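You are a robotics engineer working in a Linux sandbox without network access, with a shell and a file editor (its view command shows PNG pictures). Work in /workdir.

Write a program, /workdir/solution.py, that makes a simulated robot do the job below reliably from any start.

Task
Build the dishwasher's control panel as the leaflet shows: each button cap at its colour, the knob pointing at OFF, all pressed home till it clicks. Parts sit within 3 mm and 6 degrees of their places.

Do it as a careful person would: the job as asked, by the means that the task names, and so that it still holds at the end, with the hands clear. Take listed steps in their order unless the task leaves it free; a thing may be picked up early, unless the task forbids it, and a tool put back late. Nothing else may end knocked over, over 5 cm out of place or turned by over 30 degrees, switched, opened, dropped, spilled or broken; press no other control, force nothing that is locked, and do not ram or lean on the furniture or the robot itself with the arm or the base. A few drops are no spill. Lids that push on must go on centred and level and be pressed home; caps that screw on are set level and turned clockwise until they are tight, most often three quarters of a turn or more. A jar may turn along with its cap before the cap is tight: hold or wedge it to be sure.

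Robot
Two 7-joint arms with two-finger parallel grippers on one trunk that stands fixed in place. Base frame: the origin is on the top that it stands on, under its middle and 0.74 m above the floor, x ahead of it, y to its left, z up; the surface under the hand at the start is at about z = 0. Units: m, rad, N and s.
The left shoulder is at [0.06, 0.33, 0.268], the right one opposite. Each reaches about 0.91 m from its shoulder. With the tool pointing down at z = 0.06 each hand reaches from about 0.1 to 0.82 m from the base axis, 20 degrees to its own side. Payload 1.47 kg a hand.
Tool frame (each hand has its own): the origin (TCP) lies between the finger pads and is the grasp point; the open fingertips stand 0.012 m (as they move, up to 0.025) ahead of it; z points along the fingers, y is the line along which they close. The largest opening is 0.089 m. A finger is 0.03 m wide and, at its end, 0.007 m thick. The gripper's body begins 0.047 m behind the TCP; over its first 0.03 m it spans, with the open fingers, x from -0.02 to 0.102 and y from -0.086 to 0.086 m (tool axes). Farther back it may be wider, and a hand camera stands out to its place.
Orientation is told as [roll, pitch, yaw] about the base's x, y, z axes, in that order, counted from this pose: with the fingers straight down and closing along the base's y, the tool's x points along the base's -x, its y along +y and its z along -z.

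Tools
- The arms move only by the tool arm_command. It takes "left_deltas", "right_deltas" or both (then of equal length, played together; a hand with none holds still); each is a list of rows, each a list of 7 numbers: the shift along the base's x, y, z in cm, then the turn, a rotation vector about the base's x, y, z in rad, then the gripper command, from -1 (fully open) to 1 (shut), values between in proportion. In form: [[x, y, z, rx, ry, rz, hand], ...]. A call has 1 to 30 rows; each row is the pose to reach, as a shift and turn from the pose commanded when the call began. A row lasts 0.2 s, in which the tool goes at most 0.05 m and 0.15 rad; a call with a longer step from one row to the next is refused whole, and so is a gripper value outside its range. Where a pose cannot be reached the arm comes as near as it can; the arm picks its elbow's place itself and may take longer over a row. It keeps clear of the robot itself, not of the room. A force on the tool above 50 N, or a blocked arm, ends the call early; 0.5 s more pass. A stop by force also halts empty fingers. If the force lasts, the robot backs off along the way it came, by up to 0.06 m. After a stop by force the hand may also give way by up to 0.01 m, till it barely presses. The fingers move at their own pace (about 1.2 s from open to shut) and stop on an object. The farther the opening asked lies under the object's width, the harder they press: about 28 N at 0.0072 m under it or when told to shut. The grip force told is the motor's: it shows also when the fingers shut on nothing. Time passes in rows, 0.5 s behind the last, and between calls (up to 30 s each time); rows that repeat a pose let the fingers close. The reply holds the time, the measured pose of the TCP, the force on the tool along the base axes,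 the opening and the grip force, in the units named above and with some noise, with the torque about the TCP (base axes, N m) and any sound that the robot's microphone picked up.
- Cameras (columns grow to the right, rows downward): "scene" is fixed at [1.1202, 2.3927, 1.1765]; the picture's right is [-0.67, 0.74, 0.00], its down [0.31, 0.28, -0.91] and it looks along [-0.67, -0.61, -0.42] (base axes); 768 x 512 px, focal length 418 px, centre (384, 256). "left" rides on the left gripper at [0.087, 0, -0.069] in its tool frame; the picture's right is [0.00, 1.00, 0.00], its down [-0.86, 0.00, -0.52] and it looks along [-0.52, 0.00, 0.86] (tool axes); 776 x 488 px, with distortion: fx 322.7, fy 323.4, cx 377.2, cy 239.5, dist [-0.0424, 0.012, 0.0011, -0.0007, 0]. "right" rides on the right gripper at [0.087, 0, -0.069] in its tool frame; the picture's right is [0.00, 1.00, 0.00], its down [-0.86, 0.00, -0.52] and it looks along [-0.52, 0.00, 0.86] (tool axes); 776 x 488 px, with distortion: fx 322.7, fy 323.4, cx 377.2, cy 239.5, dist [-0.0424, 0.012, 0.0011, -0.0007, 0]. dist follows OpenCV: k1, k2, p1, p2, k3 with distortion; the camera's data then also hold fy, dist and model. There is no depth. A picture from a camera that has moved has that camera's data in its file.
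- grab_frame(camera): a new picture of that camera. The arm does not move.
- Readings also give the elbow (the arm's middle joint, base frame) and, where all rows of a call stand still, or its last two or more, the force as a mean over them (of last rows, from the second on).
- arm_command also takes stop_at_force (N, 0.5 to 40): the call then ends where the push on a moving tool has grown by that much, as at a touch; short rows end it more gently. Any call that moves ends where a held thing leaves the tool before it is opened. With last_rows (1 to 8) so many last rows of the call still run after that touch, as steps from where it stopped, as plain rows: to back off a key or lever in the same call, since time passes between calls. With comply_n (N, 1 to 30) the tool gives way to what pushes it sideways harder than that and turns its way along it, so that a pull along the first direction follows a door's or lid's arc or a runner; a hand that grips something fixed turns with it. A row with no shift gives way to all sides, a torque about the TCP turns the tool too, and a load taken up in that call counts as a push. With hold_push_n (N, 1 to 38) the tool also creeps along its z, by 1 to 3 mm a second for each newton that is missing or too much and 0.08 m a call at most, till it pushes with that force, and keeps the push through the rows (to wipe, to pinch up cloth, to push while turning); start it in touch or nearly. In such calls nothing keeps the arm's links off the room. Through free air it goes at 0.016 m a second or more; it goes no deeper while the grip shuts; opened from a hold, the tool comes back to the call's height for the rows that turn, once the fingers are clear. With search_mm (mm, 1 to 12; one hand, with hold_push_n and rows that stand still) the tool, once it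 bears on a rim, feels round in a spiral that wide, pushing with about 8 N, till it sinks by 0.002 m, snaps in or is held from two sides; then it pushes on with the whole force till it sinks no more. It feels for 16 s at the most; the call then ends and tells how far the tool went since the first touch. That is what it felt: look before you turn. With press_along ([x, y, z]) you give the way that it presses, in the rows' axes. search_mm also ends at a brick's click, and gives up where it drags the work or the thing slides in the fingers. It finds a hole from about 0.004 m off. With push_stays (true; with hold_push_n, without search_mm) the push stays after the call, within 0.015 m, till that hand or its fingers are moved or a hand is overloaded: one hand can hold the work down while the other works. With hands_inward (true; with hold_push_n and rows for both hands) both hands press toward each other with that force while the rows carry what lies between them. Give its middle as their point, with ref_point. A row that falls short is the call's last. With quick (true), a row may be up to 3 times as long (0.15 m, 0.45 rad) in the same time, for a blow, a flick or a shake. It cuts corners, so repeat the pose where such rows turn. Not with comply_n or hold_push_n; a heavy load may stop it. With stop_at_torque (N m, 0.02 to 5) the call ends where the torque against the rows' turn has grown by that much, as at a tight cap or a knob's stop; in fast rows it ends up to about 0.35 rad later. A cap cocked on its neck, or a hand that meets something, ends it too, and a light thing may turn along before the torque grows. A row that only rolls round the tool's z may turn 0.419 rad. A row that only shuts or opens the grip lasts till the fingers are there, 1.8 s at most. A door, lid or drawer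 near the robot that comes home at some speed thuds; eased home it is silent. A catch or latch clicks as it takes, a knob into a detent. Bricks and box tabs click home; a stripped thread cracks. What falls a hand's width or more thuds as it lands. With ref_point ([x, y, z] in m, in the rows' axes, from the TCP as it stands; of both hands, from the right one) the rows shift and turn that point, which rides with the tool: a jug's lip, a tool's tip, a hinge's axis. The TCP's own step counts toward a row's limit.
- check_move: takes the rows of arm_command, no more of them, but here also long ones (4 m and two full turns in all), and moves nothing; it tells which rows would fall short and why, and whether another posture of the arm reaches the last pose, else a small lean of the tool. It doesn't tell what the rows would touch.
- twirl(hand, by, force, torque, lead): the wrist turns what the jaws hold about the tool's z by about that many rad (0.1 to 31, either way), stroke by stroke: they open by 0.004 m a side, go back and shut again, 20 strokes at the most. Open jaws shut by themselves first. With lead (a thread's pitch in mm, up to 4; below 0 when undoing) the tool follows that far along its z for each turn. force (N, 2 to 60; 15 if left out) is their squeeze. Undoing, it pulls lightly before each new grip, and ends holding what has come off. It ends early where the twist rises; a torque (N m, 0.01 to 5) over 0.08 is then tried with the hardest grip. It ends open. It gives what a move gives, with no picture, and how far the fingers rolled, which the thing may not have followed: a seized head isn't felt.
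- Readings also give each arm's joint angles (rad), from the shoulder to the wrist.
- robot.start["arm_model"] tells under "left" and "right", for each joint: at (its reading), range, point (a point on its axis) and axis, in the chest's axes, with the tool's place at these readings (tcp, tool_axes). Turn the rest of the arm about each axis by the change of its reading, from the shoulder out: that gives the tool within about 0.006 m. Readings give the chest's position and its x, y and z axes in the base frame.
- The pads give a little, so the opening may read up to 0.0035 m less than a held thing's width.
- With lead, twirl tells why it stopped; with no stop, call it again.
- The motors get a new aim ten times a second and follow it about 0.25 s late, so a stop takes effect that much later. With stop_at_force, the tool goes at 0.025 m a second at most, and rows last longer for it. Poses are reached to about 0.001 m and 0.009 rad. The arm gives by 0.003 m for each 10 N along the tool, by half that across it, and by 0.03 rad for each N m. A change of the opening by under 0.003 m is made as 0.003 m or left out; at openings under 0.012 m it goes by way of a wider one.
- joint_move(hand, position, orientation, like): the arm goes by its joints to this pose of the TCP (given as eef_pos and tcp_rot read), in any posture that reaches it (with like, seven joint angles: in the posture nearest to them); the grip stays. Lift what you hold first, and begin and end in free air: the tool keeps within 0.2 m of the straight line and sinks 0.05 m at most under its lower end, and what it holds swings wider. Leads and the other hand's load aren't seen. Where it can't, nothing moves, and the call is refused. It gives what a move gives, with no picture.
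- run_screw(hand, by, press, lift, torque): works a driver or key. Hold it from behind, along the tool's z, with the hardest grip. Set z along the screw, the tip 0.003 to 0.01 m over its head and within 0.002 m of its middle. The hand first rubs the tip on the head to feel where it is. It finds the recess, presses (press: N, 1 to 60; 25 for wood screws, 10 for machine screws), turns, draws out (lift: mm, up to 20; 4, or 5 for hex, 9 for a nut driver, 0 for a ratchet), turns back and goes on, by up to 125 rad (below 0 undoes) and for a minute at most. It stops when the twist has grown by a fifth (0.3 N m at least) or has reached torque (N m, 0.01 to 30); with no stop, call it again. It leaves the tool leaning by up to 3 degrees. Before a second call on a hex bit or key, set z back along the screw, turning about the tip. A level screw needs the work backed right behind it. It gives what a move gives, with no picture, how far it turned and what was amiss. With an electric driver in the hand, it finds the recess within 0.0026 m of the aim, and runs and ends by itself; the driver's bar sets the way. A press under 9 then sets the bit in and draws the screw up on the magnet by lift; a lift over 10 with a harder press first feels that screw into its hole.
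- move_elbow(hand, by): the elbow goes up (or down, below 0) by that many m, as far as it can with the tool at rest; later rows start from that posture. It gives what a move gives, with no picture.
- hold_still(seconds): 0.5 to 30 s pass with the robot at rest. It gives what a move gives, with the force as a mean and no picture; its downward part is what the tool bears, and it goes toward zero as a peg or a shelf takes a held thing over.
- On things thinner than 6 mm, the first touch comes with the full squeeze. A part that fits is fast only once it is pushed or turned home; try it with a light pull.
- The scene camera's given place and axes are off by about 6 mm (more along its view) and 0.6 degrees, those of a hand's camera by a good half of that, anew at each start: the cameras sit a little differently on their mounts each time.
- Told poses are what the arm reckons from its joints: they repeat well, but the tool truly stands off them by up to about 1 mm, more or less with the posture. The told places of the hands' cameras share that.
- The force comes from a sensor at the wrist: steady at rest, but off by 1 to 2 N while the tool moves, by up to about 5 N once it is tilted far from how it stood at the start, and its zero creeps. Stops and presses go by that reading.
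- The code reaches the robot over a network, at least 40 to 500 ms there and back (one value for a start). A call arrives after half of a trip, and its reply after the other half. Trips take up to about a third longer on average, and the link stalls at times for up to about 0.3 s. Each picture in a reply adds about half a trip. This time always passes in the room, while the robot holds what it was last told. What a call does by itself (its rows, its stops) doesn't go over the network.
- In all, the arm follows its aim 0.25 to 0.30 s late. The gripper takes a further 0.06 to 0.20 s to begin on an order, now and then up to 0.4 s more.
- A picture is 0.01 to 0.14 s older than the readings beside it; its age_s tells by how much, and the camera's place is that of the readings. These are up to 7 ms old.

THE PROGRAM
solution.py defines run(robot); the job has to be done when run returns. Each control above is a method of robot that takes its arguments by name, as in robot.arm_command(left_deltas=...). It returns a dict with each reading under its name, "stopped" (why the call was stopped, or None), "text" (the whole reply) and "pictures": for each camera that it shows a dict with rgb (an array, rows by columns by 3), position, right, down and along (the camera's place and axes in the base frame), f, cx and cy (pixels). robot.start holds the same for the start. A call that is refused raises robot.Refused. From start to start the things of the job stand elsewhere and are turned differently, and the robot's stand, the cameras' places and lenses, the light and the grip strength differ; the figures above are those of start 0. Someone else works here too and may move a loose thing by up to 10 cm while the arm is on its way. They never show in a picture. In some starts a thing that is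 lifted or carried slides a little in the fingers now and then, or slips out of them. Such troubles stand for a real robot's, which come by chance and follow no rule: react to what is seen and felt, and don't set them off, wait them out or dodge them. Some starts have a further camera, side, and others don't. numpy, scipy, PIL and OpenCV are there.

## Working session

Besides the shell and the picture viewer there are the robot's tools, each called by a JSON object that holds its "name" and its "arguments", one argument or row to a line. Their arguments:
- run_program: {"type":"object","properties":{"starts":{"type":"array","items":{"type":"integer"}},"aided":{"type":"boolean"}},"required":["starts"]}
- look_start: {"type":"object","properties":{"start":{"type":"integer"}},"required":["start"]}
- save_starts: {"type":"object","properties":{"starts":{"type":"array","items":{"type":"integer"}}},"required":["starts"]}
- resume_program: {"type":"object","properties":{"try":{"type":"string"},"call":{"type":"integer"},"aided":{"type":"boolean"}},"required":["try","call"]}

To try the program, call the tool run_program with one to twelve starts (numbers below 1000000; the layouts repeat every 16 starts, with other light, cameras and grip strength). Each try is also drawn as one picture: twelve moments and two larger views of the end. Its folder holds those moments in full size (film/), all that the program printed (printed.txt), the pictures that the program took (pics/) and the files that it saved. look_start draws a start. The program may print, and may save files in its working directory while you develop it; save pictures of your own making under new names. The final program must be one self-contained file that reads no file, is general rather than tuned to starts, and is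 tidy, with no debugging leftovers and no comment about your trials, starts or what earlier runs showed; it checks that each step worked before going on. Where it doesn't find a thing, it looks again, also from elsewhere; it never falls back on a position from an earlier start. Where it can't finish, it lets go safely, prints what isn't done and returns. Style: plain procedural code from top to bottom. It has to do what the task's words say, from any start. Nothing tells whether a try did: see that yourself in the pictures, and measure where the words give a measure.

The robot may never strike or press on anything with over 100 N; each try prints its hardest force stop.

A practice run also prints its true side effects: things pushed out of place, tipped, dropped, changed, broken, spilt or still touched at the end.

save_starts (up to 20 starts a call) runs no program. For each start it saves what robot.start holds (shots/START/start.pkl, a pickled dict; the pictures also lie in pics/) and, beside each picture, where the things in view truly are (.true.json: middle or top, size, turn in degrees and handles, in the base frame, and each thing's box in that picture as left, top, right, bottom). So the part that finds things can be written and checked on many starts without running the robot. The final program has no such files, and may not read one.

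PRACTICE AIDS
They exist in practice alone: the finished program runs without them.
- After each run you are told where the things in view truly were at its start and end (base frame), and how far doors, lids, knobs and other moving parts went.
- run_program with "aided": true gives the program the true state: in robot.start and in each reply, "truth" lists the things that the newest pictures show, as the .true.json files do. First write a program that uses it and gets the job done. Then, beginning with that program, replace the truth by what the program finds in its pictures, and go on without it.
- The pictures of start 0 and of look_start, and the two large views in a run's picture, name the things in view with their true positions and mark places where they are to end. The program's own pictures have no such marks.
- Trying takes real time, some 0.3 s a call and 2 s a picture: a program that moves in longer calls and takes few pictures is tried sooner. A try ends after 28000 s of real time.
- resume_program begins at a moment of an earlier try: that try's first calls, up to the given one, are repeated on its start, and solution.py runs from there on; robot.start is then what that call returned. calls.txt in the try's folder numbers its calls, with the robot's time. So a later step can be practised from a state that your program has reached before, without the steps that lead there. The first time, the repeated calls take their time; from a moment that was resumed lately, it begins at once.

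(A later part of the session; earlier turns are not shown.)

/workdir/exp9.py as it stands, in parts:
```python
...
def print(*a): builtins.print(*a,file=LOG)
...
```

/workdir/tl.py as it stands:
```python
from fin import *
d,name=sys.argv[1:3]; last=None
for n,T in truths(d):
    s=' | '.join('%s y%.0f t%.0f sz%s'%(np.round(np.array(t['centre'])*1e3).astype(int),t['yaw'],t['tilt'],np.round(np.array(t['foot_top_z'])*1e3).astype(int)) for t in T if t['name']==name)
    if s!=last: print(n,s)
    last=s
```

{"name": "run_program", "arguments": {
  "starts": [35,41,45,36,37,38,39,40,42,43,47,48],
  "aided": true
}}

```text
start 35: the program ran to its end; ended at 539 s after 419 calls; force stops 0; side effects: none; picture: runs/012_start35/film.png
truly, at the start (base frame, m): panel case middle [0.53, 0.185, 0.027], turned 180.0 degrees; circuit board middle [0.53, 0.305, 0.019], turned 180.0 degrees; button stem middle [0.75, 0.16, 0.026], turned 180.0 degrees; button stem middle [0.795, 0.16, 0.026], turned 180.0 degrees; button stem middle [0.84, 0.16, 0.026], turned 180.0 degrees; dial shaft middle [0.305, 0.16, 0.027], turned 180.0 degrees; relay middle [0.76, 0.31, 0.018], turned 180.0 degrees; relay middle [0.81, 0.31, 0.018], turned 180.0 degrees; panel front middle [0.53, 0.055, 0.022], turned 180.0 degrees; green button cap middle [0.315, 0.31, 0.015], turned 180.0 degrees; programme knob middle [0.28, 0.235, 0.018], turned 180.0 degrees; control panel leaflet middle [0.558, -0.168, 0.133], turned -175.0 degrees; control panel board middle [0.53, 0.18, 0.009], turned 180.0 degrees
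truly, at the end (base frame, m): panel case middle [0.532, 0.186, 0.027], turned 180.0 degrees; light guide middle [0.518, 0.186, 0.037], turned 180.0 degrees; panel front middle [0.532, 0.186, 0.053], turned 180.0 degrees; red button cap middle [0.488, 0.186, 0.056], turned 180.0 degrees; yellow button cap middle [0.461, 0.186, 0.056], turned 180.0 degrees; green button cap middle [0.434, 0.186, 0.056], turned 179.0 degrees; programme knob middle [0.4, 0.186, 0.058], turned -179.0 degrees; control panel board middle [0.53, 0.18, 0.009], turned -180.0 degrees; control panel leaflet middle [0.558, -0.168, 0.133], turned -175.0 degrees
The control panel is built.

start 41: the program ran to its end; ended at 577 s after 424 calls; force stops 0; side effects: none; picture: runs/012_start41/film.png
truly, at the start (base frame, m): panel case middle [0.53, 0.185, 0.027], turned 180.0 degrees; circuit board middle [0.53, 0.305, 0.019], turned 180.0 degrees; light guide middle [0.815, 0.24, 0.023], turned 180.0 degrees; button stem middle [0.75, 0.16, 0.026], turned 180.0 degrees; button stem middle [0.795, 0.16, 0.026], turned 180.0 degrees; button stem middle [0.84, 0.16, 0.026], turned 180.0 degrees; dial shaft middle [0.305, 0.16, 0.027], turned 180.0 degrees; relay middle [0.76, 0.31, 0.018], turned 180.0 degrees; relay middle [0.81, 0.31, 0.018], turned 180.0 degrees; buzzer middle [0.76, 0.24, 0.017], turned 180.0 degrees; panel front middle [0.53, 0.055, 0.022], turned 180.0 degrees; red button cap middle [0.263, 0.31, 0.015], turned 180.0 degrees; yellow button cap middle [0.211, 0.31, 0.015], turned 180.0 degrees; green button cap middle [0.315, 0.31, 0.015], turned 180.0 degrees; programme knob middle [0.28, 0.235, 0.018], turned 180.0 degrees; control panel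 leaflet middle [0.576, -0.159, 0.133], turned -172.0 degrees
truly, at the end (base frame, m): panel case middle [0.532, 0.184, 0.027], turned -180.0 degrees; circuit board middle [0.532, 0.184, 0.031], turned 180.0 degrees; light guide middle [0.517, 0.184, 0.037], turned 180.0 degrees; panel front middle [0.532, 0.184, 0.053], turned -180.0 degrees; red button cap middle [0.488, 0.184, 0.056], turned -180.0 degrees; yellow button cap middle [0.461, 0.184, 0.056], turned 180.0 degrees; green button cap middle [0.434, 0.184, 0.056], turned 179.0 degrees; programme knob middle [0.4, 0.184, 0.058], turned 180.0 degrees; control panel board middle [0.53, 0.18, 0.009], turned -180.0 degrees; control panel leaflet middle [0.576, -0.159, 0.133], turned -172.0 degrees
The control panel is built.

start 45: the program ran to its end; ended at 589 s after 423 calls; force stops 0; side effects: none; picture: runs/012_start45/film.png
truly, at the start (base frame, m): panel case middle [0.53, 0.185, 0.027], turned -180.0 degrees; circuit board middle [0.53, 0.305, 0.019], turned -180.0 degrees; light guide middle [0.815, 0.24, 0.023], turned -180.0 degrees; button stem middle [0.795, 0.16, 0.026], turned -180.0 degrees; button stem middle [0.84, 0.16, 0.026], turned -180.0 degrees; dial shaft middle [0.305, 0.16, 0.027], turned -180.0 degrees; relay middle [0.76, 0.31, 0.018], turned -180.0 degrees; relay middle [0.81, 0.31, 0.018], turned -180.0 degrees; buzzer middle [0.76, 0.24, 0.017], turned -180.0 degrees; panel front middle [0.53, 0.055, 0.022], turned -180.0 degrees; red button cap middle [0.263, 0.31, 0.015], turned -180.0 degrees; yellow button cap middle [0.211, 0.31, 0.015], turned -180.0 degrees; green button cap middle [0.315, 0.31, 0.015], turned -180.0 degrees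; programme knob middle [0.28, 0.235, 0.018], turned -180.0 degrees; control panel leaflet middle [0.537, -0.15, 0.133], turned 180.0 degrees; control panel board middle [0.53, 0.18, 0.009], turned -180.0 degrees
truly, at the end (base frame, m): panel case middle [0.533, 0.184, 0.027], turned -180.0 degrees; light guide middle [0.519, 0.185, 0.037], turned 179.0 degrees; panel front middle [0.533, 0.184, 0.053], turned -180.0 degrees; red button cap middle [0.489, 0.184, 0.056], turned -180.0 degrees; yellow button cap middle [0.462, 0.184, 0.056], turned -180.0 degrees; green button cap middle [0.435, 0.184, 0.056], turned 180.0 degrees; programme knob middle [0.401, 0.184, 0.058], turned -180.0 degrees; control panel board middle [0.53, 0.18, 0.009], turned -180.0 degrees; control panel leaflet middle [0.537, -0.15, 0.133], turned 180.0 degrees
The control panel is built.

start 36: the program ran to its end; ended at 547 s after 441 calls; force stops 0; side effects: none; picture: runs/012_start36/film.png
truly, at the start (base frame, m): panel case middle [0.53, 0.185, 0.027], turned 180.0 degrees; circuit board middle [0.53, 0.305, 0.019], turned 180.0 degrees; light guide middle [0.815, 0.24, 0.023], turned 180.0 degrees; button stem middle [0.75, 0.16, 0.026], turned 180.0 degrees; button stem middle [0.795, 0.16, 0.026], turned 180.0 degrees; button stem middle [0.84, 0.16, 0.026], turned 180.0 degrees; dial shaft middle [0.305, 0.16, 0.027], turned 180.0 degrees; relay middle [0.76, 0.31, 0.018], turned 180.0 degrees; relay middle [0.81, 0.31, 0.018], turned 180.0 degrees; buzzer middle [0.76, 0.24, 0.017], turned 180.0 degrees; panel front middle [0.53, 0.055, 0.022], turned 180.0 degrees; green button cap middle [0.315, 0.31, 0.015], turned 180.0 degrees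; programme knob middle [0.28, 0.235, 0.018], turned 180.0 degrees; control panel leaflet middle [0.616, -0.165, 0.133], turned 173.0 degrees; control panel board middle [0.53, 0.18, 0.009], turned 180.0 degrees
truly, at the end (base frame, m): panel case middle [0.532, 0.188, 0.027], turned 180.0 degrees; light guide middle [0.518, 0.188, 0.037], turned 180.0 degrees; panel front middle [0.532, 0.188, 0.053], turned -180.0 degrees; red button cap middle [0.488, 0.188, 0.056], turned -172.0 degrees; yellow button cap middle [0.461, 0.188, 0.056], turned -180.0 degrees; green button cap middle [0.434, 0.188, 0.056], turned -180.0 degrees; programme knob middle [0.4, 0.187, 0.058], turned -179.0 degrees; control panel board middle [0.53, 0.18, 0.009], turned 180.0 degrees; control panel leaflet middle [0.616, -0.165, 0.133], turned 173.0 degrees
The control panel is built.

start 37: the program ran to its end; ended at 600 s after 424 calls; force stops 0; side effects: none; picture: runs/012_start37/film.png
truly, at the start (base frame, m): panel case middle [0.53, 0.185, 0.027], turned 180.0 degrees; circuit board middle [0.53, 0.305, 0.019], turned 180.0 degrees; light guide middle [0.815, 0.24, 0.023], turned 180.0 degrees; button stem middle [0.75, 0.16, 0.026], turned 180.0 degrees; button stem middle [0.795, 0.16, 0.026], turned 180.0 degrees; button stem middle [0.84, 0.16, 0.026], turned 180.0 degrees; dial shaft middle [0.305, 0.16, 0.027], turned 180.0 degrees; relay middle [0.76, 0.31, 0.018], turned 180.0 degrees; relay middle [0.81, 0.31, 0.018], turned 180.0 degrees; buzzer middle [0.76, 0.24, 0.017], turned 180.0 degrees; panel front middle [0.53, 0.055, 0.022], turned 180.0 degrees; red button cap middle [0.263, 0.31, 0.015], turned 180.0 degrees;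 green button cap middle [0.315, 0.31, 0.015], turned 180.0 degrees; programme knob middle [0.28, 0.235, 0.018], turned 180.0 degrees; control panel leaflet middle [0.572, -0.149, 0.133], turned 177.0 degrees; control panel board middle [0.53, 0.18, 0.009], turned 180.0 degrees
truly, at the end (base frame, m): panel case middle [0.534, 0.185, 0.027], turned -180.0 degrees; circuit board middle [0.534, 0.185, 0.031], turned 180.0 degrees; light guide middle [0.52, 0.184, 0.037], turned -180.0 degrees; panel front middle [0.534, 0.185, 0.053], turned -180.0 degrees; red button cap middle [0.49, 0.185, 0.056], turned -179.0 degrees; yellow button cap middle [0.463, 0.185, 0.056], turned 179.0 degrees; green button cap middle [0.436, 0.185, 0.056], turned 179.0 degrees; programme knob middle [0.402, 0.185, 0.058], turned -179.0 degrees; control panel board middle [0.53, 0.18, 0.009], turned -180.0 degrees; control panel leaflet middle [0.572, -0.149, 0.133], turned 177.0 degrees
The control panel is built.

start 38: the program ran to its end; ended at 597 s after 395 calls; force stops 0; side effects: none; picture: runs/012_start38/film.png
truly, at the start (base frame, m): panel case middle [0.53, 0.185, 0.027], turned 180.0 degrees; circuit board middle [0.53, 0.305, 0.019], turned 180.0 degrees; light guide middle [0.815, 0.24, 0.023], turned 180.0 degrees; button stem middle [0.75, 0.16, 0.026], turned 180.0 degrees; button stem middle [0.795, 0.16, 0.026], turned 180.0 degrees; button stem middle [0.84, 0.16, 0.026], turned 180.0 degrees; dial shaft middle [0.305, 0.16, 0.027], turned 180.0 degrees; relay middle [0.76, 0.31, 0.018], turned 180.0 degrees; relay middle [0.81, 0.31, 0.018], turned 180.0 degrees; buzzer middle [0.76, 0.24, 0.017], turned 180.0 degrees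; panel front middle [0.53, 0.055, 0.022], turned 180.0 degrees; red button cap middle [0.263, 0.31, 0.015], turned 180.0 degrees; yellow button cap middle [0.211, 0.31, 0.015], turned 180.0 degrees; green button cap middle [0.315, 0.31, 0.015], turned 180.0 degrees; programme knob middle [0.28, 0.235, 0.018], turned 180.0 degrees; control panel leaflet middle [0.651, -0.156, 0.133], turned 173.0 degrees
truly, at the end (base frame, m): panel case middle [0.535, 0.183, 0.027], turned -180.0 degrees; circuit board middle [0.534, 0.183, 0.031], turned -180.0 degrees; light guide middle [0.52, 0.184, 0.037], turned -180.0 degrees; panel front middle [0.535, 0.183, 0.053], turned -180.0 degrees; red button cap middle [0.491, 0.183, 0.056], turned -179.0 degrees; yellow button cap middle [0.464, 0.183, 0.056], turned 180.0 degrees; green button cap middle [0.437, 0.183, 0.056], turned 180.0 degrees; programme knob middle [0.403, 0.183, 0.058], turned -180.0 degrees; control panel board middle [0.53, 0.18, 0.009], turned -180.0 degrees; control panel leaflet middle [0.651, -0.156, 0.133], turned 173.0 degrees
The control panel is built.

start 39: the program ran to its end; ended at 561 s after 432 calls; force stops 0; side effects: none; picture: runs/012_start39/film.png
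truly, at the start (base frame, m): panel case middle [0.53, 0.185, 0.027], turned 180.0 degrees; circuit board middle [0.53, 0.305, 0.019], turned 180.0 degrees; light guide middle [0.815, 0.24, 0.023], turned 180.0 degrees; button stem middle [0.75, 0.16, 0.026], turned 180.0 degrees; button stem middle [0.795, 0.16, 0.026], turned 180.0 degrees; button stem middle [0.84, 0.16, 0.026], turned 180.0 degrees; dial shaft middle [0.305, 0.16, 0.027], turned 180.0 degrees; relay middle [0.76, 0.31, 0.018], turned 180.0 degrees; relay middle [0.81, 0.31, 0.018], turned 180.0 degrees; panel front middle [0.53, 0.055, 0.022], turned 180.0 degrees; red button cap middle [0.263, 0.31, 0.015], turned 180.0 degrees; yellow button cap middle [0.211, 0.31, 0.015], turned 180.0 degrees; green button cap middle [0.315, 0.31, 0.015], turned 180.0 degrees; programme knob middle [0.28, 0.235, 0.018], turned 180.0 degrees; control panel leaflet middle [0.566, -0.167, 0.133], turned 175.0 degrees; control panel board middle [0.53, 0.18, 0.009], turned 180.0 degrees
truly, at the end (base frame, m): panel case middle [0.533, 0.187, 0.027], turned 180.0 degrees; circuit board middle [0.532, 0.186, 0.031], turned -180.0 degrees; light guide middle [0.518, 0.187, 0.037], turned -180.0 degrees; panel front middle [0.533, 0.187, 0.053], turned 180.0 degrees; red button cap middle [0.489, 0.187, 0.056], turned 180.0 degrees; yellow button cap middle [0.462, 0.187, 0.056], turned 180.0 degrees; green button cap middle [0.435, 0.187, 0.056], turned 180.0 degrees; programme knob middle [0.401, 0.187, 0.058], turned 179.0 degrees; control panel board middle [0.53, 0.18, 0.009], turned -180.0 degrees; control panel leaflet middle [0.566, -0.167, 0.133], turned 175.0 degrees
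The control panel is built.

start 40: the program ran to its end; ended at 594 s after 404 calls; force stops 0; side effects: none; picture: runs/012_start40/film.png
truly, at the start (base frame, m): panel case middle [0.53, 0.185, 0.027], turned 180.0 degrees; circuit board middle [0.53, 0.305, 0.019], turned 180.0 degrees; button stem middle [0.75, 0.16, 0.026], turned 180.0 degrees; button stem middle [0.795, 0.16, 0.026], turned 180.0 degrees; button stem middle [0.84, 0.16, 0.026], turned 180.0 degrees; dial shaft middle [0.305, 0.16, 0.027], turned 180.0 degrees; relay middle [0.76, 0.31, 0.018], turned 180.0 degrees; relay middle [0.81, 0.31, 0.018], turned 180.0 degrees; panel front middle [0.53, 0.055, 0.022], turned 180.0 degrees; green button cap middle [0.315, 0.31, 0.015], turned 180.0 degrees; programme knob middle [0.28, 0.235, 0.018], turned 180.0 degrees; control panel leaflet middle [0.587, -0.163, 0.133], turned -179.0 degrees; control panel board middle [0.53, 0.18, 0.009], turned 180.0 degrees
truly, at the end (base frame, m): panel case middle [0.533, 0.183, 0.027], turned -180.0 degrees; light guide middle [0.518, 0.183, 0.037], turned -180.0 degrees; panel front middle [0.533, 0.183, 0.053], turned -180.0 degrees; red button cap middle [0.489, 0.183, 0.056], turned -180.0 degrees; yellow button cap middle [0.462, 0.183, 0.056], turned 180.0 degrees; green button cap middle [0.435, 0.183, 0.056], turned 179.0 degrees; programme knob middle [0.401, 0.183, 0.058], turned 180.0 degrees; control panel board middle [0.53, 0.18, 0.009], turned -180.0 degrees; control panel leaflet middle [0.587, -0.163, 0.133], turned -179.0 degrees
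The control panel is built.

start 42: the program ran to its end; ended at 700 s after 423 calls; force stops 0; side effects: none; picture: runs/012_start42/film.png
truly, at the start (base frame, m): panel case middle [0.53, 0.185, 0.027], turned 180.0 degrees; circuit board middle [0.53, 0.305, 0.019], turned 180.0 degrees; light guide middle [0.815, 0.24, 0.023], turned 180.0 degrees; button stem middle [0.75, 0.16, 0.026], turned 180.0 degrees; button stem middle [0.795, 0.16, 0.026], turned 180.0 degrees; button stem middle [0.84, 0.16, 0.026], turned 180.0 degrees; dial shaft middle [0.305, 0.16, 0.027], turned 180.0 degrees; relay middle [0.76, 0.31, 0.018], turned 180.0 degrees; relay middle [0.81, 0.31, 0.018], turned 180.0 degrees; buzzer middle [0.76, 0.24, 0.017], turned 180.0 degrees; panel front middle [0.53, 0.055, 0.022], turned 180.0 degrees; red button cap middle [0.263, 0.31, 0.015], turned 180.0 degrees; yellow button cap middle [0.211, 0.31, 0.015], turned 180.0 degrees; green button cap middle [0.315, 0.31, 0.015], turned 180.0 degrees; programme knob middle [0.28, 0.235, 0.018], turned 180.0 degrees; control panel leaflet middle [0.58, -0.166, 0.133], turned 171.0 degrees
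truly, at the end (base frame, m): panel case middle [0.533, 0.184, 0.027], turned -180.0 degrees; circuit board middle [0.532, 0.184, 0.031], turned -180.0 degrees; light guide middle [0.518, 0.185, 0.037], turned -180.0 degrees; button stem middle [0.434, 0.185, 0.04], turned -180.0 degrees; button stem middle [0.488, 0.185, 0.04], turned 180.0 degrees; relay middle [0.618, 0.184, 0.032], turned -179.0 degrees; relay middle [0.651, 0.184, 0.032], turned -180.0 degrees; panel front middle [0.533, 0.184, 0.053], turned 180.0 degrees; red button cap middle [0.489, 0.184, 0.056], turned 179.0 degrees; yellow button cap middle [0.462, 0.184, 0.056], turned -180.0 degrees; green button cap middle [0.435, 0.184, 0.056], turned 180.0 degrees; programme knob middle [0.401, 0.184, 0.058], turned -180.0 degrees; control panel board middle [0.53, 0.18, 0.009], turned -180.0 degrees; control panel leaflet middle [0.58, -0.166, 0.133], turned 171.0 degrees
The control panel is built.

start 43: the program ran to its end; ended at 654 s after 402 calls; force stops 0; side effects: none; picture: runs/012_start43/film.png
truly, at the start (base frame, m): panel case middle [0.53, 0.185, 0.027], turned 180.0 degrees; circuit board middle [0.53, 0.305, 0.019], turned 180.0 degrees; light guide middle [0.815, 0.24, 0.023], turned 180.0 degrees; button stem middle [0.75, 0.16, 0.026], turned 180.0 degrees; button stem middle [0.795, 0.16, 0.026], turned 180.0 degrees; button stem middle [0.84, 0.16, 0.026], turned 180.0 degrees; dial shaft middle [0.305, 0.16, 0.027], turned 180.0 degrees; relay middle [0.76, 0.31, 0.018], turned 180.0 degrees; relay middle [0.81, 0.31, 0.018], turned 180.0 degrees; buzzer middle [0.76, 0.24, 0.017], turned 180.0 degrees; panel front middle [0.53, 0.055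, 0.022], turned 180.0 degrees; red button cap middle [0.263, 0.31, 0.015], turned 180.0 degrees; green button cap middle [0.315, 0.31, 0.015], turned 180.0 degrees; programme knob middle [0.28, 0.235, 0.018], turned 180.0 degrees; control panel leaflet middle [0.638, -0.154, 0.133], turned 176.0 degrees; control panel board middle [0.53, 0.18, 0.009], turned 180.0 degrees
truly, at the end (base frame, m): panel case middle [0.532, 0.185, 0.027], turned 180.0 degrees; light guide middle [0.518, 0.185, 0.037], turned -179.0 degrees; panel front middle [0.532, 0.185, 0.053], turned -180.0 degrees; red button cap middle [0.488, 0.185, 0.056], turned -180.0 degrees; yellow button cap middle [0.461, 0.185, 0.056], turned 180.0 degrees; green button cap middle [0.434, 0.185, 0.056], turned 180.0 degrees; programme knob middle [0.4, 0.185, 0.058], turned -179.0 degrees; control panel board middle [0.53, 0.18, 0.009], turned -180.0 degrees; control panel leaflet middle [0.638, -0.154, 0.133], turned 176.0 degrees
The control panel is built.

start 47: the program ran to its end; ended at 377 s after 266 calls; force stops 0; side effects: none; picture: runs/012_start47/film.png
truly, at the start (base frame, m): panel case middle [0.53, 0.185, 0.027], turned -180.0 degrees; circuit board middle [0.53, 0.305, 0.019], turned -180.0 degrees; light guide middle [0.815, 0.24, 0.023], turned -180.0 degrees; button stem middle [0.75, 0.16, 0.026], turned -180.0 degrees; button stem middle [0.795, 0.16, 0.026], turned -180.0 degrees; button stem middle [0.84, 0.16, 0.026], turned -180.0 degrees; relay middle [0.76, 0.31, 0.018], turned -180.0 degrees; relay middle [0.81, 0.31, 0.018], turned -180.0 degrees; buzzer middle [0.76, 0.24, 0.017], turned -180.0 degrees; panel front middle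 [0.53, 0.055, 0.022], turned -180.0 degrees; green button cap middle [0.315, 0.31, 0.015], turned -180.0 degrees; programme knob middle [0.28, 0.235, 0.018], turned -180.0 degrees; control panel leaflet middle [0.601, -0.15, 0.133], turned -172.0 degrees; control panel board middle [0.53, 0.18, 0.009], turned -180.0 degrees
truly, at the end (base frame, m): panel case middle [0.531, 0.185, 0.027], turned 180.0 degrees; circuit board middle [0.531, 0.186, 0.031], turned 180.0 degrees; light guide middle [0.815, 0.24, 0.023], turned -180.0 degrees; button stem middle [0.75, 0.16, 0.026], turned -180.0 degrees; button stem middle [0.795, 0.16, 0.026], turned -180.0 degrees; button stem middle [0.84, 0.16, 0.026], turned -180.0 degrees; relay middle [0.65, 0.185, 0.032], turned 0.0 degrees; relay middle [0.847, 0.264, 0.018], turned 177.0 degrees; buzzer middle [0.76, 0.24, 0.017], turned -180.0 degrees; panel front middle [0.53, 0.055, 0.022], turned -180.0 degrees; red button cap middle [0.263, 0.31, 0.015], turned -180.0 degrees; green button cap middle [0.315, 0.31, 0.015], turned -180.0 degrees; programme knob middle [0.28, 0.235, 0.018], turned -180.0 degrees; control panel board middle [0.53, 0.18, 0.009], turned -180.0 degrees; control panel leaflet middle [0.601, -0.15, 0.133], turned -172.0 degrees; baking soda refill middle [0.66, 0.1, -0.229], turned -180.0 degrees
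Not done: relay, relay, light guide, buzzer, stem, stem, stem, dial shaft, front, red cap, yellow cap, green cap, knob.

start 48: the program ran to its end; ended at 729 s after 493 calls; force stops 0; side effects: none; picture: runs/012_start48/film.png
truly, at the start (base frame, m): panel case middle [0.53, 0.185, 0.027], turned 180.0 degrees; circuit board middle [0.53, 0.305, 0.019], turned 180.0 degrees; light guide middle [0.815, 0.24, 0.023], turned 180.0 degrees; button stem middle [0.75, 0.16, 0.026], turned 180.0 degrees; button stem middle [0.795, 0.16, 0.026], turned 180.0 degrees; button stem middle [0.84, 0.16, 0.026], turned 180.0 degrees; dial shaft middle [0.305, 0.16, 0.027], turned 180.0 degrees; relay middle [0.76, 0.31, 0.018], turned 180.0 degrees; relay middle [0.81, 0.31, 0.018], turned 180.0 degrees; buzzer middle [0.76, 0.24, 0.017], turned 180.0 degrees; panel front middle [0.53, 0.055, 0.022], turned 180.0 degrees; red button cap middle [0.263, 0.31, 0.015], turned 180.0 degrees; yellow button cap middle [0.211, 0.31, 0.015], turned 180.0 degrees; green button cap middle [0.315, 0.31, 0.015], turned 180.0 degrees; programme knob middle [0.28, 0.235, 0.018], turned 180.0 degrees; control panel leaflet middle [0.557, -0.155, 0.133], turned -179.0 degrees
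truly, at the end (base frame, m): panel case middle [0.529, 0.189, 0.027], turned -179.0 degrees; light guide middle [0.514, 0.189, 0.037], turned -179.0 degrees; panel front middle [0.529, 0.189, 0.053], turned -179.0 degrees; red button cap middle [0.485, 0.188, 0.056], turned -179.0 degrees; yellow button cap middle [0.458, 0.188, 0.056], turned 169.0 degrees; green button cap middle [0.431, 0.188, 0.056], turned -180.0 degrees; programme knob middle [0.397, 0.187, 0.058], turned -180.0 degrees; control panel board middle [0.53, 0.18, 0.009], turned 180.0 degrees; control panel leaflet middle [0.557, -0.155, 0.133], turned -179.0 degrees
The control panel is built.
```

```bash
cd /workdir; python3 summ.py runs/012* | grep -v " 7N " | cut -c1-170; python3 fin.py runs/012*; python3 tl.py runs/012_start47 relay | head -24
```

```text
012_start35 #419 t539 The control panel is built.
     knob, -132: L667 hold change [0.0, 0.0, 0.0, 2.1, 0.0, 0.2]
012_start36 #441 t547 The control panel is built.
     red cap, -44: L518 close_in  = None
     red cap, -44: L525 search  = P(203.7 248.4 8.7 y0.0 p0.0)
012_start37 #424 t600 The control panel is built.
     knob, -132: L667 hold change [0.0, 0.0, 0.0, -3.0, 0.0, 0.0]
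012_start38 #395 t597 The control panel is built.
     knob, -132: L646 hold change [0.0, 0.0, 0.0, 2.8, 0.0, 0.3]
     knob, -132: L649 hold change [0.0, 0.0, 0.0, -2.0, 0.0, 0.0]
012_start39 #432 t561 The control panel is built.
     relay, 119: L98 close_in  = None
     relay, 119: L105 search  = P(759.9 309.3 10.0 y0.9 p0.0)
     relay, 86: L163 search  = P(866.2 290.5 10.0 y0.0 p0.0)
012_start40 #404 t594 The control panel is built.
012_start41 #424 t577 The control panel is built.
     relay, 86: L149 close_in  = None
     relay, 86: L156 search  = P(704.2 259.9 9.4 y-3.6 p0.0)
012_start42 #423 t700 The control panel is built.
     dial shaft, -132: L417 search  = P(305.7 159.2 9.7 y0.0 p0.0)
012_start43 #402 t654 The control panel is built.
     knob, -132: L654 hold change [0.0, 0.0, 0.0, 2.6, 0.0, 0.4]
012_start45 #423 t589 The control panel is built.
012_start47 #266 t377 zzer, stem, stem, stem, dial shaft, front, red cap, yellow cap, green cap, knob.
     circuit board, 0: L69 grip  = None
     circuit board, 0: L75 search  = P(533.2 306.1 9.4 y-0.1 p0.0)
     relay, 119: L127 close_in  = None
     relay, 119: L134 search  = P(760.5 310.1 9.4 y0.4 p0.0)
     relay, 119: #77 t105 arm 3  (757.2 311.1 115.0) F [0.0, 0.5, -0.1] o0.0  stopped in row 3 (left hand): the held thing left the tool;
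     relay, 119: L147 grip  = None
     relay, 119: L153 search  = P(740.5 310.6 9.4 y2.8 p0.0)
     relay, 119: L192 press_home  = False
     relay, 119: L242 press_home  = False
     relay, 119: L289 press_home  = False
     relay, 119: L339 press_home  = False
     relay, 119: L390 press_home  = False
     relay, 119: L443 press_home  = False
     relay, 119: L452 fit_part  = False
012_start48 #493 t729 The control panel is built.
     circuit board, 0: #25 t50 arm 3  (547.3 305.1 112.2) F [0.5, 0.4, 0.0] o0.0  stopped in row 3 (left hand): the held thing left the tool;
     circuit board, 0: L65 grip  = None
     circuit board, 0: L71 search  = P(531.0 305.7 9.2 y0.1 p0.0)
     circuit board, 0: L102 hold change [0.5, 0.0, -1.7, 0.0, -1.6, 0.1]
     relay, 119: L200 lower_into_place  = False
     relay, 119: L208 set_down  = P(578.9 305.0 9.2 y0.0 p0.0)
start35  14
start36 cap-44:(-0,0,0 y8 t0) 14
start37 stem-44:(-0,0,0 y11 t0) stem-71:(-0,-1,0 y11 t0) stem-98:(1,0,0 y7 t0) shaft-132:(0,0,0 y7 t0) 14
start38 relay119:(-1,1,0 y1 t0) relay86:(-2,1,0 y0 t0) buzze54:(-1,-0,0 y0 t0) stem-44:(-0,0,0 y4 t0) stem-98:(-1,0,0 y-3 t0) shaft-132:(0,0,0 y-4 t0) 14
start39 relay119:(-1,0,0 y0 t0) relay86:(-2,0,0 y0 t0) 14
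start40  14
start41  14
start42 relay119:(-1,-0,0 y0 t0) relay86:(-2,-0,0 y1 t0) 14
start43  14
start45 stem-44:(1,0,0 y5 t0) stem-71:(1,0,0 y14 t0) stem-98:(-0,-1,0 y11 t0) shaft-132:(0,-1,0 y14 t0) 14
start47 relay119:(-0,0,0 y0 t99) 2
start48 cap-71:(-0,0,0 y-12 t0) 14
v1 [760 310  18] y-180 t0 sz[ 9 27] | [810 310  18] y-180 t0 sz[ 9 27]
v13 [760 310  18] y-180 t0 sz[ 9 27] | [825 292  18] y178 t0 sz[ 9 27]
v14 [760 310  18] y-180 t0 sz[ 9 27] | [847 264  18] y177 t0 sz[ 9 27]
v16 [740 311  17] y-168 t90 sz[ 9 25] | [847 264  18] y177 t0 sz[ 9 27]
v18 [649 185  88] y21 t90 sz[80 97] | [847 264  18] y177 t0 sz[ 9 27]
v19 [649 185  57] y25 t90 sz[48 65] | [847 264  18] y177 t0 sz[ 9 27]
v20 [648 186  32] y0 t99 sz[23 42] | [847 264  18] y177 t0 sz[ 9 27]
v22 [648 187  89] y2 t100 sz[80 99] | [847 264  18] y177 t0 sz[ 9 27]
v23 [647 187  55] y2 t100 sz[46 65] | [847 264  18] y177 t0 sz[ 9 27]
v24 [649 186  32] y0 t99 sz[23 42] | [847 264  18] y177 t0 sz[ 9 27]
v26 [648 186  89] y-1 t101 sz[80 99] | [847 264  18] y177 t0 sz[ 9 27]
v27 [648 186  56] y-1 t101 sz[46 65] | [847 264  18] y177 t0 sz[ 9 27]
v28 [650 185  32] y0 t99 sz[23 42] | [847 264  18] y177 t0 sz[ 9 27]
v30 [649 184  89] y4 t99 sz[80 99] | [847 264  18] y177 t0 sz[ 9 27]
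v31 [649 185  56] y4 t99 sz[47 66] | [847 264  18] y177 t0 sz[ 9 27]
v32 [650 184  32] y0 t99 sz[23 42] | [847 264  18] y177 t0 sz[ 9 27]
v34 [649 185  89] y0 t99 sz[80 99] | [847 264  18] y177 t0 sz[ 9 27]
v35 [648 185  56] y0 t99 sz[47 66] | [847 264  18] y177 t0 sz[ 9 27]
v36 [650 185  32] y0 t99 sz[23 42] | [847 264  18] y177 t0 sz[ 9 27]
v38 [649 186  89] y0 t99 sz[80 98] | [847 264  18] y177 t0 sz[ 9 27]
v39 [648 186  56] y0 t99 sz[46 65] | [847 264  18] y177 t0 sz[ 9 27]
v40 [650 185  32] y0 t99 sz[23 42] | [847 264  18] y177 t0 sz[ 9 27]
```

```bash
cd /workdir; sed -n 58,76p runs/012_start47/log.txt | cut -c1-170; python3 tl.py runs/012_start47 "circuit board" | head -5; echo; sed -n 94,135p runs/012_start48/log.txt | cut -c1-190| grep -v PIC;  python3 tl.py runs/012_start48 "circuit board" | head -9
```

```text
    < close_in  = [P(530.1 305.3 9.4 y0.0 p0.0), (548.1 305.3 39.4), R[  0.   0. 180.]] 
    > grip [, circuit board, P(530.1 305.3 9.4 y0.0 p0.0), (548.1 305.3 39.4), R[  0.   0. 180.]]
      #21 t38 arm 1  (548.2 305.9 74.3) F [-0.1, 0.2, -0.1] o41.6  
      #22 t39 arm 1  (548.5 304.5 74.3) F [-0.1, 0.1, -0.1] o41.6  
      #23 t40 arm 1  (548.3 306.0 74.2) F [-0.1, 0.2, -0.2] o41.6  
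      #24 t41 arm 1  (547.3 305.2 74.1) F [-0.2, -0.1, -0.1] o41.6  
      #25 t42 arm 1  (549.3 305.2 75.3) F [-0.3, 0.2, -0.1] o41.6  
      #26 t44 arm 8 5 (548.6 305.3 40.0) F [-0.1, 0.1, 0.0] o41.6  
      #27 t45 arm 1  (548.8 305.3 39.9) F [0.0, 0.2, 0.7] o25.9  
      #28 t47 arm 5  (548.5 304.9 60.1) F [0.0, 0.1, -1.4] o25.9  
      #29 t48 arm 3  (548.7 305.3 113.4) F [-0.2, 0.3, -0.3] o22.7  
    < grip  = None 
    > search [, circuit board, P(530.2 305.5 9.4 y0.1 p0.0)]
      #30 t50 arm 1  (548.2 305.2 112.4) F [0.2, 0.0, -0.3] o88.8  
      #31 t51 arm 4  (507.0 305.2 254.6) F [0.0, 0.3, 0.3] o88.8  
        #32 PIC v9 False
      < spot [v9, circuit board, None, 0.000] = [P(533.2 306.1 9.4 y-0.1 p0.0)] 
    < search  = P(533.2 306.1 9.4 y-0.1 p0.0) 
    > close_in [, circuit board, P(533.2 306.1 9.4 y-0.1 p0.0)]
v1 [530 305  19] y-180 t0 sz[ 9 29]
v9 [533 306  19] y180 t0 sz[ 9 29]
v11 [531 306  92] y180 t0 sz[ 82 102]
v12 [530 185  55] y180 t0 sz[45 65]
v13 [531 185  31] y180 t0 sz[21 41]

    < check_hold [v12, circuit board, [(-17.9 0.0 30.3), R[   0.    0. -180.]]] = [(-17.9 0.0 30.3), R[   0.    0. -180.]] 
    #43 t76 arm 1  (547.5 184.1 75.4) F [0.2, 0.2, -1.2] o26.0  
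    #44 t78 arm 15 3 (547.6 184.0 62.0) F [0.5, 0.5, -0.9] o26.0  stopped in row 10 (left hand): the force on the tool changed
    #45 t80 arm 9 7 (547.4 184.2 56.7) F [0.0, 0.6, 1.5] o26.0  stopped in row 6 (left hand): the force on the tool changed 
    #46 t82 arm 3  (547.4 183.9 75.9) F [0.1, -0.2, -1.4] o26.0  
    #47 t83 arm 1  (547.4 183.8 75.8) F [0.0, -0.2, -1.6] o26.0  
    < check_hold [v13, circuit board, [(-17.9 0.0 30.3), R[   0.    0. -180.]]] = [(-17.4 0.0 28.6), R[  -0.    -1.6 -179.9]] 
    #49 t84 arm 1  (545.8 183.7 74.2) F [0.5, -0.4, -1.3] o26.0  
    #50 t86 arm 1  (546.7 184.6 74.2) F [0.2, 0.0, -1.5] o26.0  
    #51 t86 arm 1  (546.6 184.4 74.4) F [0.0, 0.0, -1.7] o26.0  
    #52 t90 arm 15 3 (546.8 184.5 51.5) F [-1.0, 0.8, 1.0] o26.0  stopped in row 14 (left hand): the force on the tool changed
  < lower_into_place  = True 
  #53 t91 arm 1  (546.7 184.7 51.5) F [0.6, 0.3, -0.4] o34.4  
  #54 t93 arm 4  (545.9 184.6 91.0) F [0.1, 0.4, -0.1] o34.4  
  > press_home [, circuit board, 0]
    #55 t94 arm 2  (546.0 184.4 112.3) F [0.2, 0.2, -0.2] o34.4  
    #56 t96 arm 1  (547.8 183.7 112.0) F [0.5, 0.2, -0.3] o0.0  
    #57 t97 arm 3  (547.1 183.6 78.6) F [0.8, 0.4, 0.0] o0.0  
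    #58 t98 arm 1  (548.0 183.7 78.1) F [0.1, 0.4, 0.0] o0.0  
    #59 t99 arm 1  (547.8 184.8 78.2) F [0.0, 0.1, 0.0] o0.0  
    #60 t100 arm 1  (547.8 184.7 78.1) F [-0.2, 0.3, 0.1] o0.0  
    #61 t101 arm 1  (547.6 183.6 78.2) F [-0.2, 0.1, 0.0] o0.0  
    #62 t104 arm 9 3 (547.7 183.5 65.1) F [-0.1, 0.3, 0.2] o0.0  stopped in row 9 (left hand): the force on the tool changed 
    #63 t105 arm 3  (547.3 183.6 84.8) F [0.3, 0.2, -0.7] o0.0  
  < press_home  = True 
< fit_part  = True 
> fit_part [, relay, 119.400]
  > pick_up [, relay, P(808.9 309.6 9.2 y0.2 p0.0)]
    > close_in [, relay, P(808.9 309.6 9.2 y0.2 p0.0)]
      #64 t106 arm 2  (547.6 183.8 112.0) F [0.2, 0.0, -0.5] o0.0  
      #65 t109 arm 8  (802.0 310.0 114.8) F [0.2, 0.4, 0.0] o36.0  
      #66 t110 arm 2  (801.6 309.8 78.1) F [0.3, 0.3, -0.1] o36.0  
      < measure [v14, relay, P(808.9 309.6 9.2 y0.2 p0.0)] = [P(809.9 309.7 9.2 y0.1 p0.0), 0.919] 
    < close_in  = [P(809.9 309.7 9.2 y0.1 p0.0), (802.9 309.7 43.4), R[  0.1 -16.3 180. ]] 
    > grip [, relay, P(809.9 309.7 9.2 y0.1 p0.0), (802.9 309.7 43.4), R[  0.1 -16.3 180. ]]
      #68 t111 arm 1  (802.6 309.9 78.4) F [-0.1, 0.3, 0.1] o36.0  
      #69 t114 arm 8 5 (802.6 309.8 43.0) F [-0.2, 0.1, -0.3] o36.0  
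      #70 t115 arm 1  (802.6 309.8 43.2) F [-0.2, 0.0, -0.2] o20.0  
      #71 t117 arm 5  (802.3 309.7 63.2) F [0.5, -0.2, -0.3] o20.0  
v1 [530 305  19] y180 t0 sz[ 9 29]
v9 [531 306  19] y-180 t0 sz[ 9 29]
v11 [531 306  92] y-180 t0 sz[ 82 102]
v12 [531 184  55] y-179 t0 sz[44 65]
v13 [531 184  56] y-180 t2 sz[41 70]
v14 [531 185  31] y-180 t0 sz[21 41]
v17 [530 186  31] y-180 t0 sz[21 41]
v18 [529 186  31] y-180 t0 sz[21 41]
v19 [530 186  31] y-180 t0 sz[21 41]
```

```bash
cd /workdir; sed -n 136,200p runs/012_start48/log.txt | cut -c1-150| grep -v -E "PIC|check_hold| arm 1 "; python3 tl.py runs/012_start48 "relay" | head -14; python3 tl.py runs/012_start48 "panel case" | head -5
```

```text
      #72 t119 arm 3  (802.4 309.9 114.6) F [-0.1, 0.2, -0.4] o20.0  
    < grip  = [(-2.5 0.0 34.7), R[  0.  -16.3 180. ]] 
  < pick_up  = [[(-2.5 0.0 34.7), R[  0.  -16.3 180. ]], P(809.9 309.7 9.2 y0.1 p0.0)] 
  > lower_into_place [, relay, 119.400, [(-2.5 0.0 34.7), R[  0.  -16.3 180. ]]]
    #73 t121 arm 6  (641.3 185.5 115.4) F [0.3, 0.0, -0.4] o20.0  
    < track_work [v15] = True P(529.2 184.6 9.2 y0.4 p0.0)
    #75 t123 arm 3  (641.2 185.5 81.9) F [0.2, 0.1, -0.3] o20.0  
    < track_work [v16] = True P(529.5 184.8 9.2 y0.3 p0.0)
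    #81 t131 arm 15 3 (641.5 185.5 61.0) F [0.4, 0.4, 0.5] o20.0  stopped in row 13 (left hand): the force on the tool changed
    #82 t132 arm 5 7 (642.0 185.3 61.0) F [0.4, 0.1, 0.9] o20.0  stopped in row 4 (left hand): the force on the tool changed 
    #83 t134 arm 3  (641.6 185.4 82.5) F [0.3, 0.0, -0.5] o20.0  
    < track_work [v17] = True P(529.0 185.9 9.2 y0.0 p0.0)
    #91 t144 arm 15 3 (641.6 185.7 61.1) F [0.1, 0.4, 0.9] o20.0  stopped in row 13 (left hand): the force on the tool changed
    #92 t145 arm 5 7 (641.7 185.6 61.1) F [0.4, -0.2, 1.0] o20.0  stopped in row 5 (left hand): the force on the tool changed 
    #93 t147 arm 3  (641.0 185.9 82.7) F [-0.2, -0.4, -0.3] o20.0  
    < track_work [v18] = True P(528.1 186.1 9.2 y-0.1 p0.0)
    #97 t152 arm 15 3 (641.9 186.3 61.2) F [0.2, -0.7, 0.4] o20.0  stopped in row 13 (left hand): the force on the tool changed
    #98 t154 arm 5 7 (642.3 186.1 61.2) F [-0.1, -0.3, 0.3] o20.0  stopped in row 4 (left hand): the force on the tool changed 
    #99 t156 arm 3  (641.5 186.5 82.5) F [0.3, -0.1, -0.3] o20.0  
    < track_work [v19] = True P(528.7 186.1 9.2 y0.1 p0.0)
    #104 t163 arm 15 3 (639.4 186.2 61.1) F [-0.1, 0.2, 0.9] o20.0  stopped in row 14 (left hand): the force on the tool changed
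    #105 t164 arm 5 7 (640.0 185.7 61.2) F [0.6, 0.1, 0.8] o20.0  stopped in row 5 (left hand): the force on the tool changed 
    #106 t166 arm 3  (639.4 185.8 82.3) F [0.3, -0.1, -0.4] o20.0  
    < track_work [v20] = True P(526.4 185.7 9.2 y0.2 p0.0)
    #110 t172 arm 15 3 (637.8 188.1 61.2) F [0.5, 0.0, 0.5] o20.0  stopped in row 13 (left hand): the force on the tool changed
    #111 t174 arm 5 7 (637.6 187.8 61.1) F [-0.2, 0.3, 0.7] o20.0  stopped in row 5 (left hand): the force on the tool changed 
    #112 t175 arm 3  (638.3 188.8 82.6) F [0.1, -0.3, -0.6] o20.0  
    < track_work [v21] = True P(525.1 186.7 9.2 y1.1 p0.0)
    #116 t181 arm 15 3 (637.6 187.5 61.3) F [0.0, 0.4, 0.8] o20.0  stopped in row 13 (left hand): the force on the tool changed
    #117 t182 arm 5 7 (638.2 187.2 61.2) F [-0.6, 0.1, 1.0] o20.0  stopped in row 5 (left hand): the force on the tool changed 
    #118 t184 arm 3  (637.7 187.6 82.1) F [0.0, -0.2, -0.1] o20.0  
  < lower_into_place  = False 
v1 [760 310  18] y180 t0 sz[ 9 27] | [810 310  18] y180 t0 sz[ 9 27]
v15 [760 310  18] y180 t0 sz[ 9 27] | [649 186  90] y-179 t0 sz[81 99]
v16 [760 310  18] y180 t0 sz[ 9 27] | [649 186  54] y-180 t0 sz[45 63]
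v17 [760 310  18] y180 t0 sz[ 9 27] | [649 186  55] y-180 t0 sz[45 64]
v18 [760 310  18] y180 t0 sz[ 9 27] | [650 186  55] y-180 t0 sz[46 64]
v19 [760 310  18] y180 t0 sz[ 9 27] | [645 186  54] y180 t0 sz[45 63]
v20 [760 310  18] y180 t0 sz[ 9 27] | [648 189  54] y-180 t2 sz[45 64]
v21 [760 310  18] y180 t0 sz[ 9 27] | [647 185  54] y-180 t2 sz[45 64]
v22 [760 310  18] y180 t0 sz[ 9 27] | [579 306  18] y-180 t0 sz[ 9 27]
v25 [760 310  18] y180 t0 sz[ 9 27] | [645 188  90] y-179 t0 sz[81 99]
v26 [760 310  18] y180 t0 sz[ 9 27] | [644 188  57] y-179 t0 sz[48 66]
v27 [760 310  18] y180 t0 sz[ 9 27] | [644 189  32] y-179 t0 sz[23 41]
v28 [612 188  90] y-180 t0 sz[81 99] | [644 189  32] y-179 t0 sz[23 41]
v29 [611 189  58] y-179 t0 sz[49 67] | [644 189  32] y-179 t0 sz[23 41]
v1 [530 185  27] y180 t0 sz[ 9 45]
v13 [530 185  27] y-180 t0 sz[ 9 45]
v20 [528 185  27] y-180 t0 sz[ 9 45]
v21 [527 187  27] y-179 t0 sz[ 9 45]
v27 [526 187  27] y-179 t0 sz[ 9 45]
```

```bash
cd /workdir; cat > slides.py <<'E'
import sys,re,pickle,numpy as np
from scipy.spatial.transform import Rotation as R
TN={'circuit board':'circuit board','front':'panel front','relay':'relay','light guide':'light guide','buzzer':'buzzer','stem':'button stem','dial shaft':'dial shaft','knob':'programme knob','red cap':'red button cap','yellow cap':'yellow button cap','green cap':'green button cap'}
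H={'circuit board':10,'front':13,'relay':9,'light guide':14,'buzzer':8,'stem':16.5,'dial shaft':18,'knob':9}
def holds(d):
    """(picture, name, hold as gripped, touched yet)"""
    out=[]; cur=None
    for l in open(d+'/log.txt'):
        t=l.strip()
        g=re.match(r'> lower_into_place \[, ([a-z ]+), [-\d.]+, \[\(([-\d. ]+)\), R\[([-\d. ]+)\]',t)
        if g: cur=(g[1],np.array(g[2].split(),float)*1e-3,R.from_euler('ZYX',np.array(g[3].split(),float),degrees=True).as_matrix()); touched=False
        if t.startswith('< lower_into'): cur=None
        if cur and 'stopped' in t: touched=True
        g=re.match(r'#\d+ PIC (v\d+)',t)
        if g and cur: out.append((g[1],cur[0],cur[1:],touched))
    return out
def true_off(r,name,hold):
    tcp=np.array(r['left_eef_pos']); T=R.from_euler('xyz',r['left_tcp_rot']).as_matrix()@np.diag([-1.,1,-1])
    c=tcp+T@(hold[0]+hold[1]@[0,0,H.get(name,6)*1e-3])
    ts=[t for t in r['truth'] if t['name']==TN[name]]
    if not ts: return None
    t=min(ts,key=lambda t:np.linalg.norm(t['centre']-c)); return (t['centre']-c)*1e3,t
if __name__=='__main__':
  E=[]
  for d in sys.argv[1:]:
    for v,name,hold,touched in holds(d):
        if touched: continue
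        r=pickle.load(open(f'{d}/{v}.pkl','rb'))[1]; o=true_off(r,name,hold)
        if o is None: continue
        e,t=o; E.append(e)
        if abs(e[0])>1.9 or abs(e[2])>1.7 or 1.5<t['tilt']<60: print(d[-7:],v,name,np.round(e,1),'tilt',t['tilt'],'yaw',t['yaw'],'open',r['left_opening'])
  print(np.median(E,0),np.std(E,0),len(E))
E
python3 slides.py runs/010* $(ls -d runs/011* | grep -v 33) runs/012*
```

```text
start20 v39 dial shaft [-2.   0.6 -1.1] tilt 0 yaw -180.0 open 0.016
start20 v44 front [-0.5 -0.1 -1.7] tilt 0 yaw -180.0 open 0.016
start29 v10 circuit board [ 0.4 -0.2 -1.7] tilt 1 yaw -180.0 open 0.0259
start29 v14 relay [-1.4 -1.5 -4.8] tilt 87 yaw 178.0 open 0.0199
start29 v15 relay [-0.5 -0.4 -5.4] tilt 87 yaw 178.0 open 0.0199
start31 v10 circuit board [ 0.8  0.7 -2. ] tilt 0 yaw 180.0 open 0.0259
start31 v13 relay [-0.1  0.6 -1.8] tilt 0 yaw 180.0 open 0.02
start31 v15 relay [ 0.4  0.6 -2.2] tilt 0 yaw 180.0 open 0.02
start31 v24 buzzer [ 0.8  0.5 -2. ] tilt 0 yaw -180.0 open 0.0159
start31 v30 stem [ 0.2  0.6 -2.7] tilt 1 yaw 180.0 open 0.0119
start31 v35 dial shaft [-0.   0.7 -1.9] tilt 0 yaw -180.0 open 0.0159
start31 v36 dial shaft [-0.3  1.  -1.8] tilt 0 yaw -179.0 open 0.0159
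start31 v40 front [ 1.   0.8 -2.4] tilt 0 yaw 180.0 open 0.0159
start31 v43 red cap [ 0.5  0.5 -1.9] tilt 0 yaw 179.0 open 0.0197
start31 v44 red cap [-0.1  0.9 -2.5] tilt 0 yaw 180.0 open 0.0197
start31 v46 yellow cap [-0.1  1.1 -2. ] tilt 0 yaw 180.0 open 0.0197
start31 v47 yellow cap [-1.2  1.2 -2.4] tilt 0 yaw 180.0 open 0.0197
start31 v49 green cap [-0.5  0.6 -2.1] tilt 0 yaw 180.0 open 0.0197
start31 v52 knob [-1.4  0.3 -2. ] tilt 0 yaw 180.0 open 0.0359
start31 v53 knob [-1.2  0.8 -2.1] tilt 0 yaw -171.0 open 0.0356
start39 v55 knob [-0.7  0.6 -1.7] tilt 0 yaw 179.0 open 0.0359
start39 v56 knob [-0.8  0.2 -1.9] tilt 0 yaw 178.0 open 0.0359
start42 v39 front [ 0.5  1.  -1.7] tilt 0 yaw 180.0 open 0.016
start47 v22 relay [-0.6  0.3 -1.7] tilt 100 yaw 2.0 open 0.02
start47 v23 relay [-1.4  0.2 -2. ] tilt 100 yaw 2.0 open 0.02
start47 v27 relay [-2.   0.5 -1.1] tilt 101 yaw -1.0 open 0.02
start47 v35 relay [-1.7  0.2 -2.1] tilt 99 yaw 0.0 open 0.02
start47 v39 relay [-1.9  0.2 -1. ] tilt 99 yaw 0.0 open 0.02
start48 v16 relay [ 0.4  0.5 -2.9] tilt 0 yaw -180.0 open 0.02
[-0.17085057  0.09852221 -0.07852159] [0.64283567 0.43301442 0.84553603] 694
```

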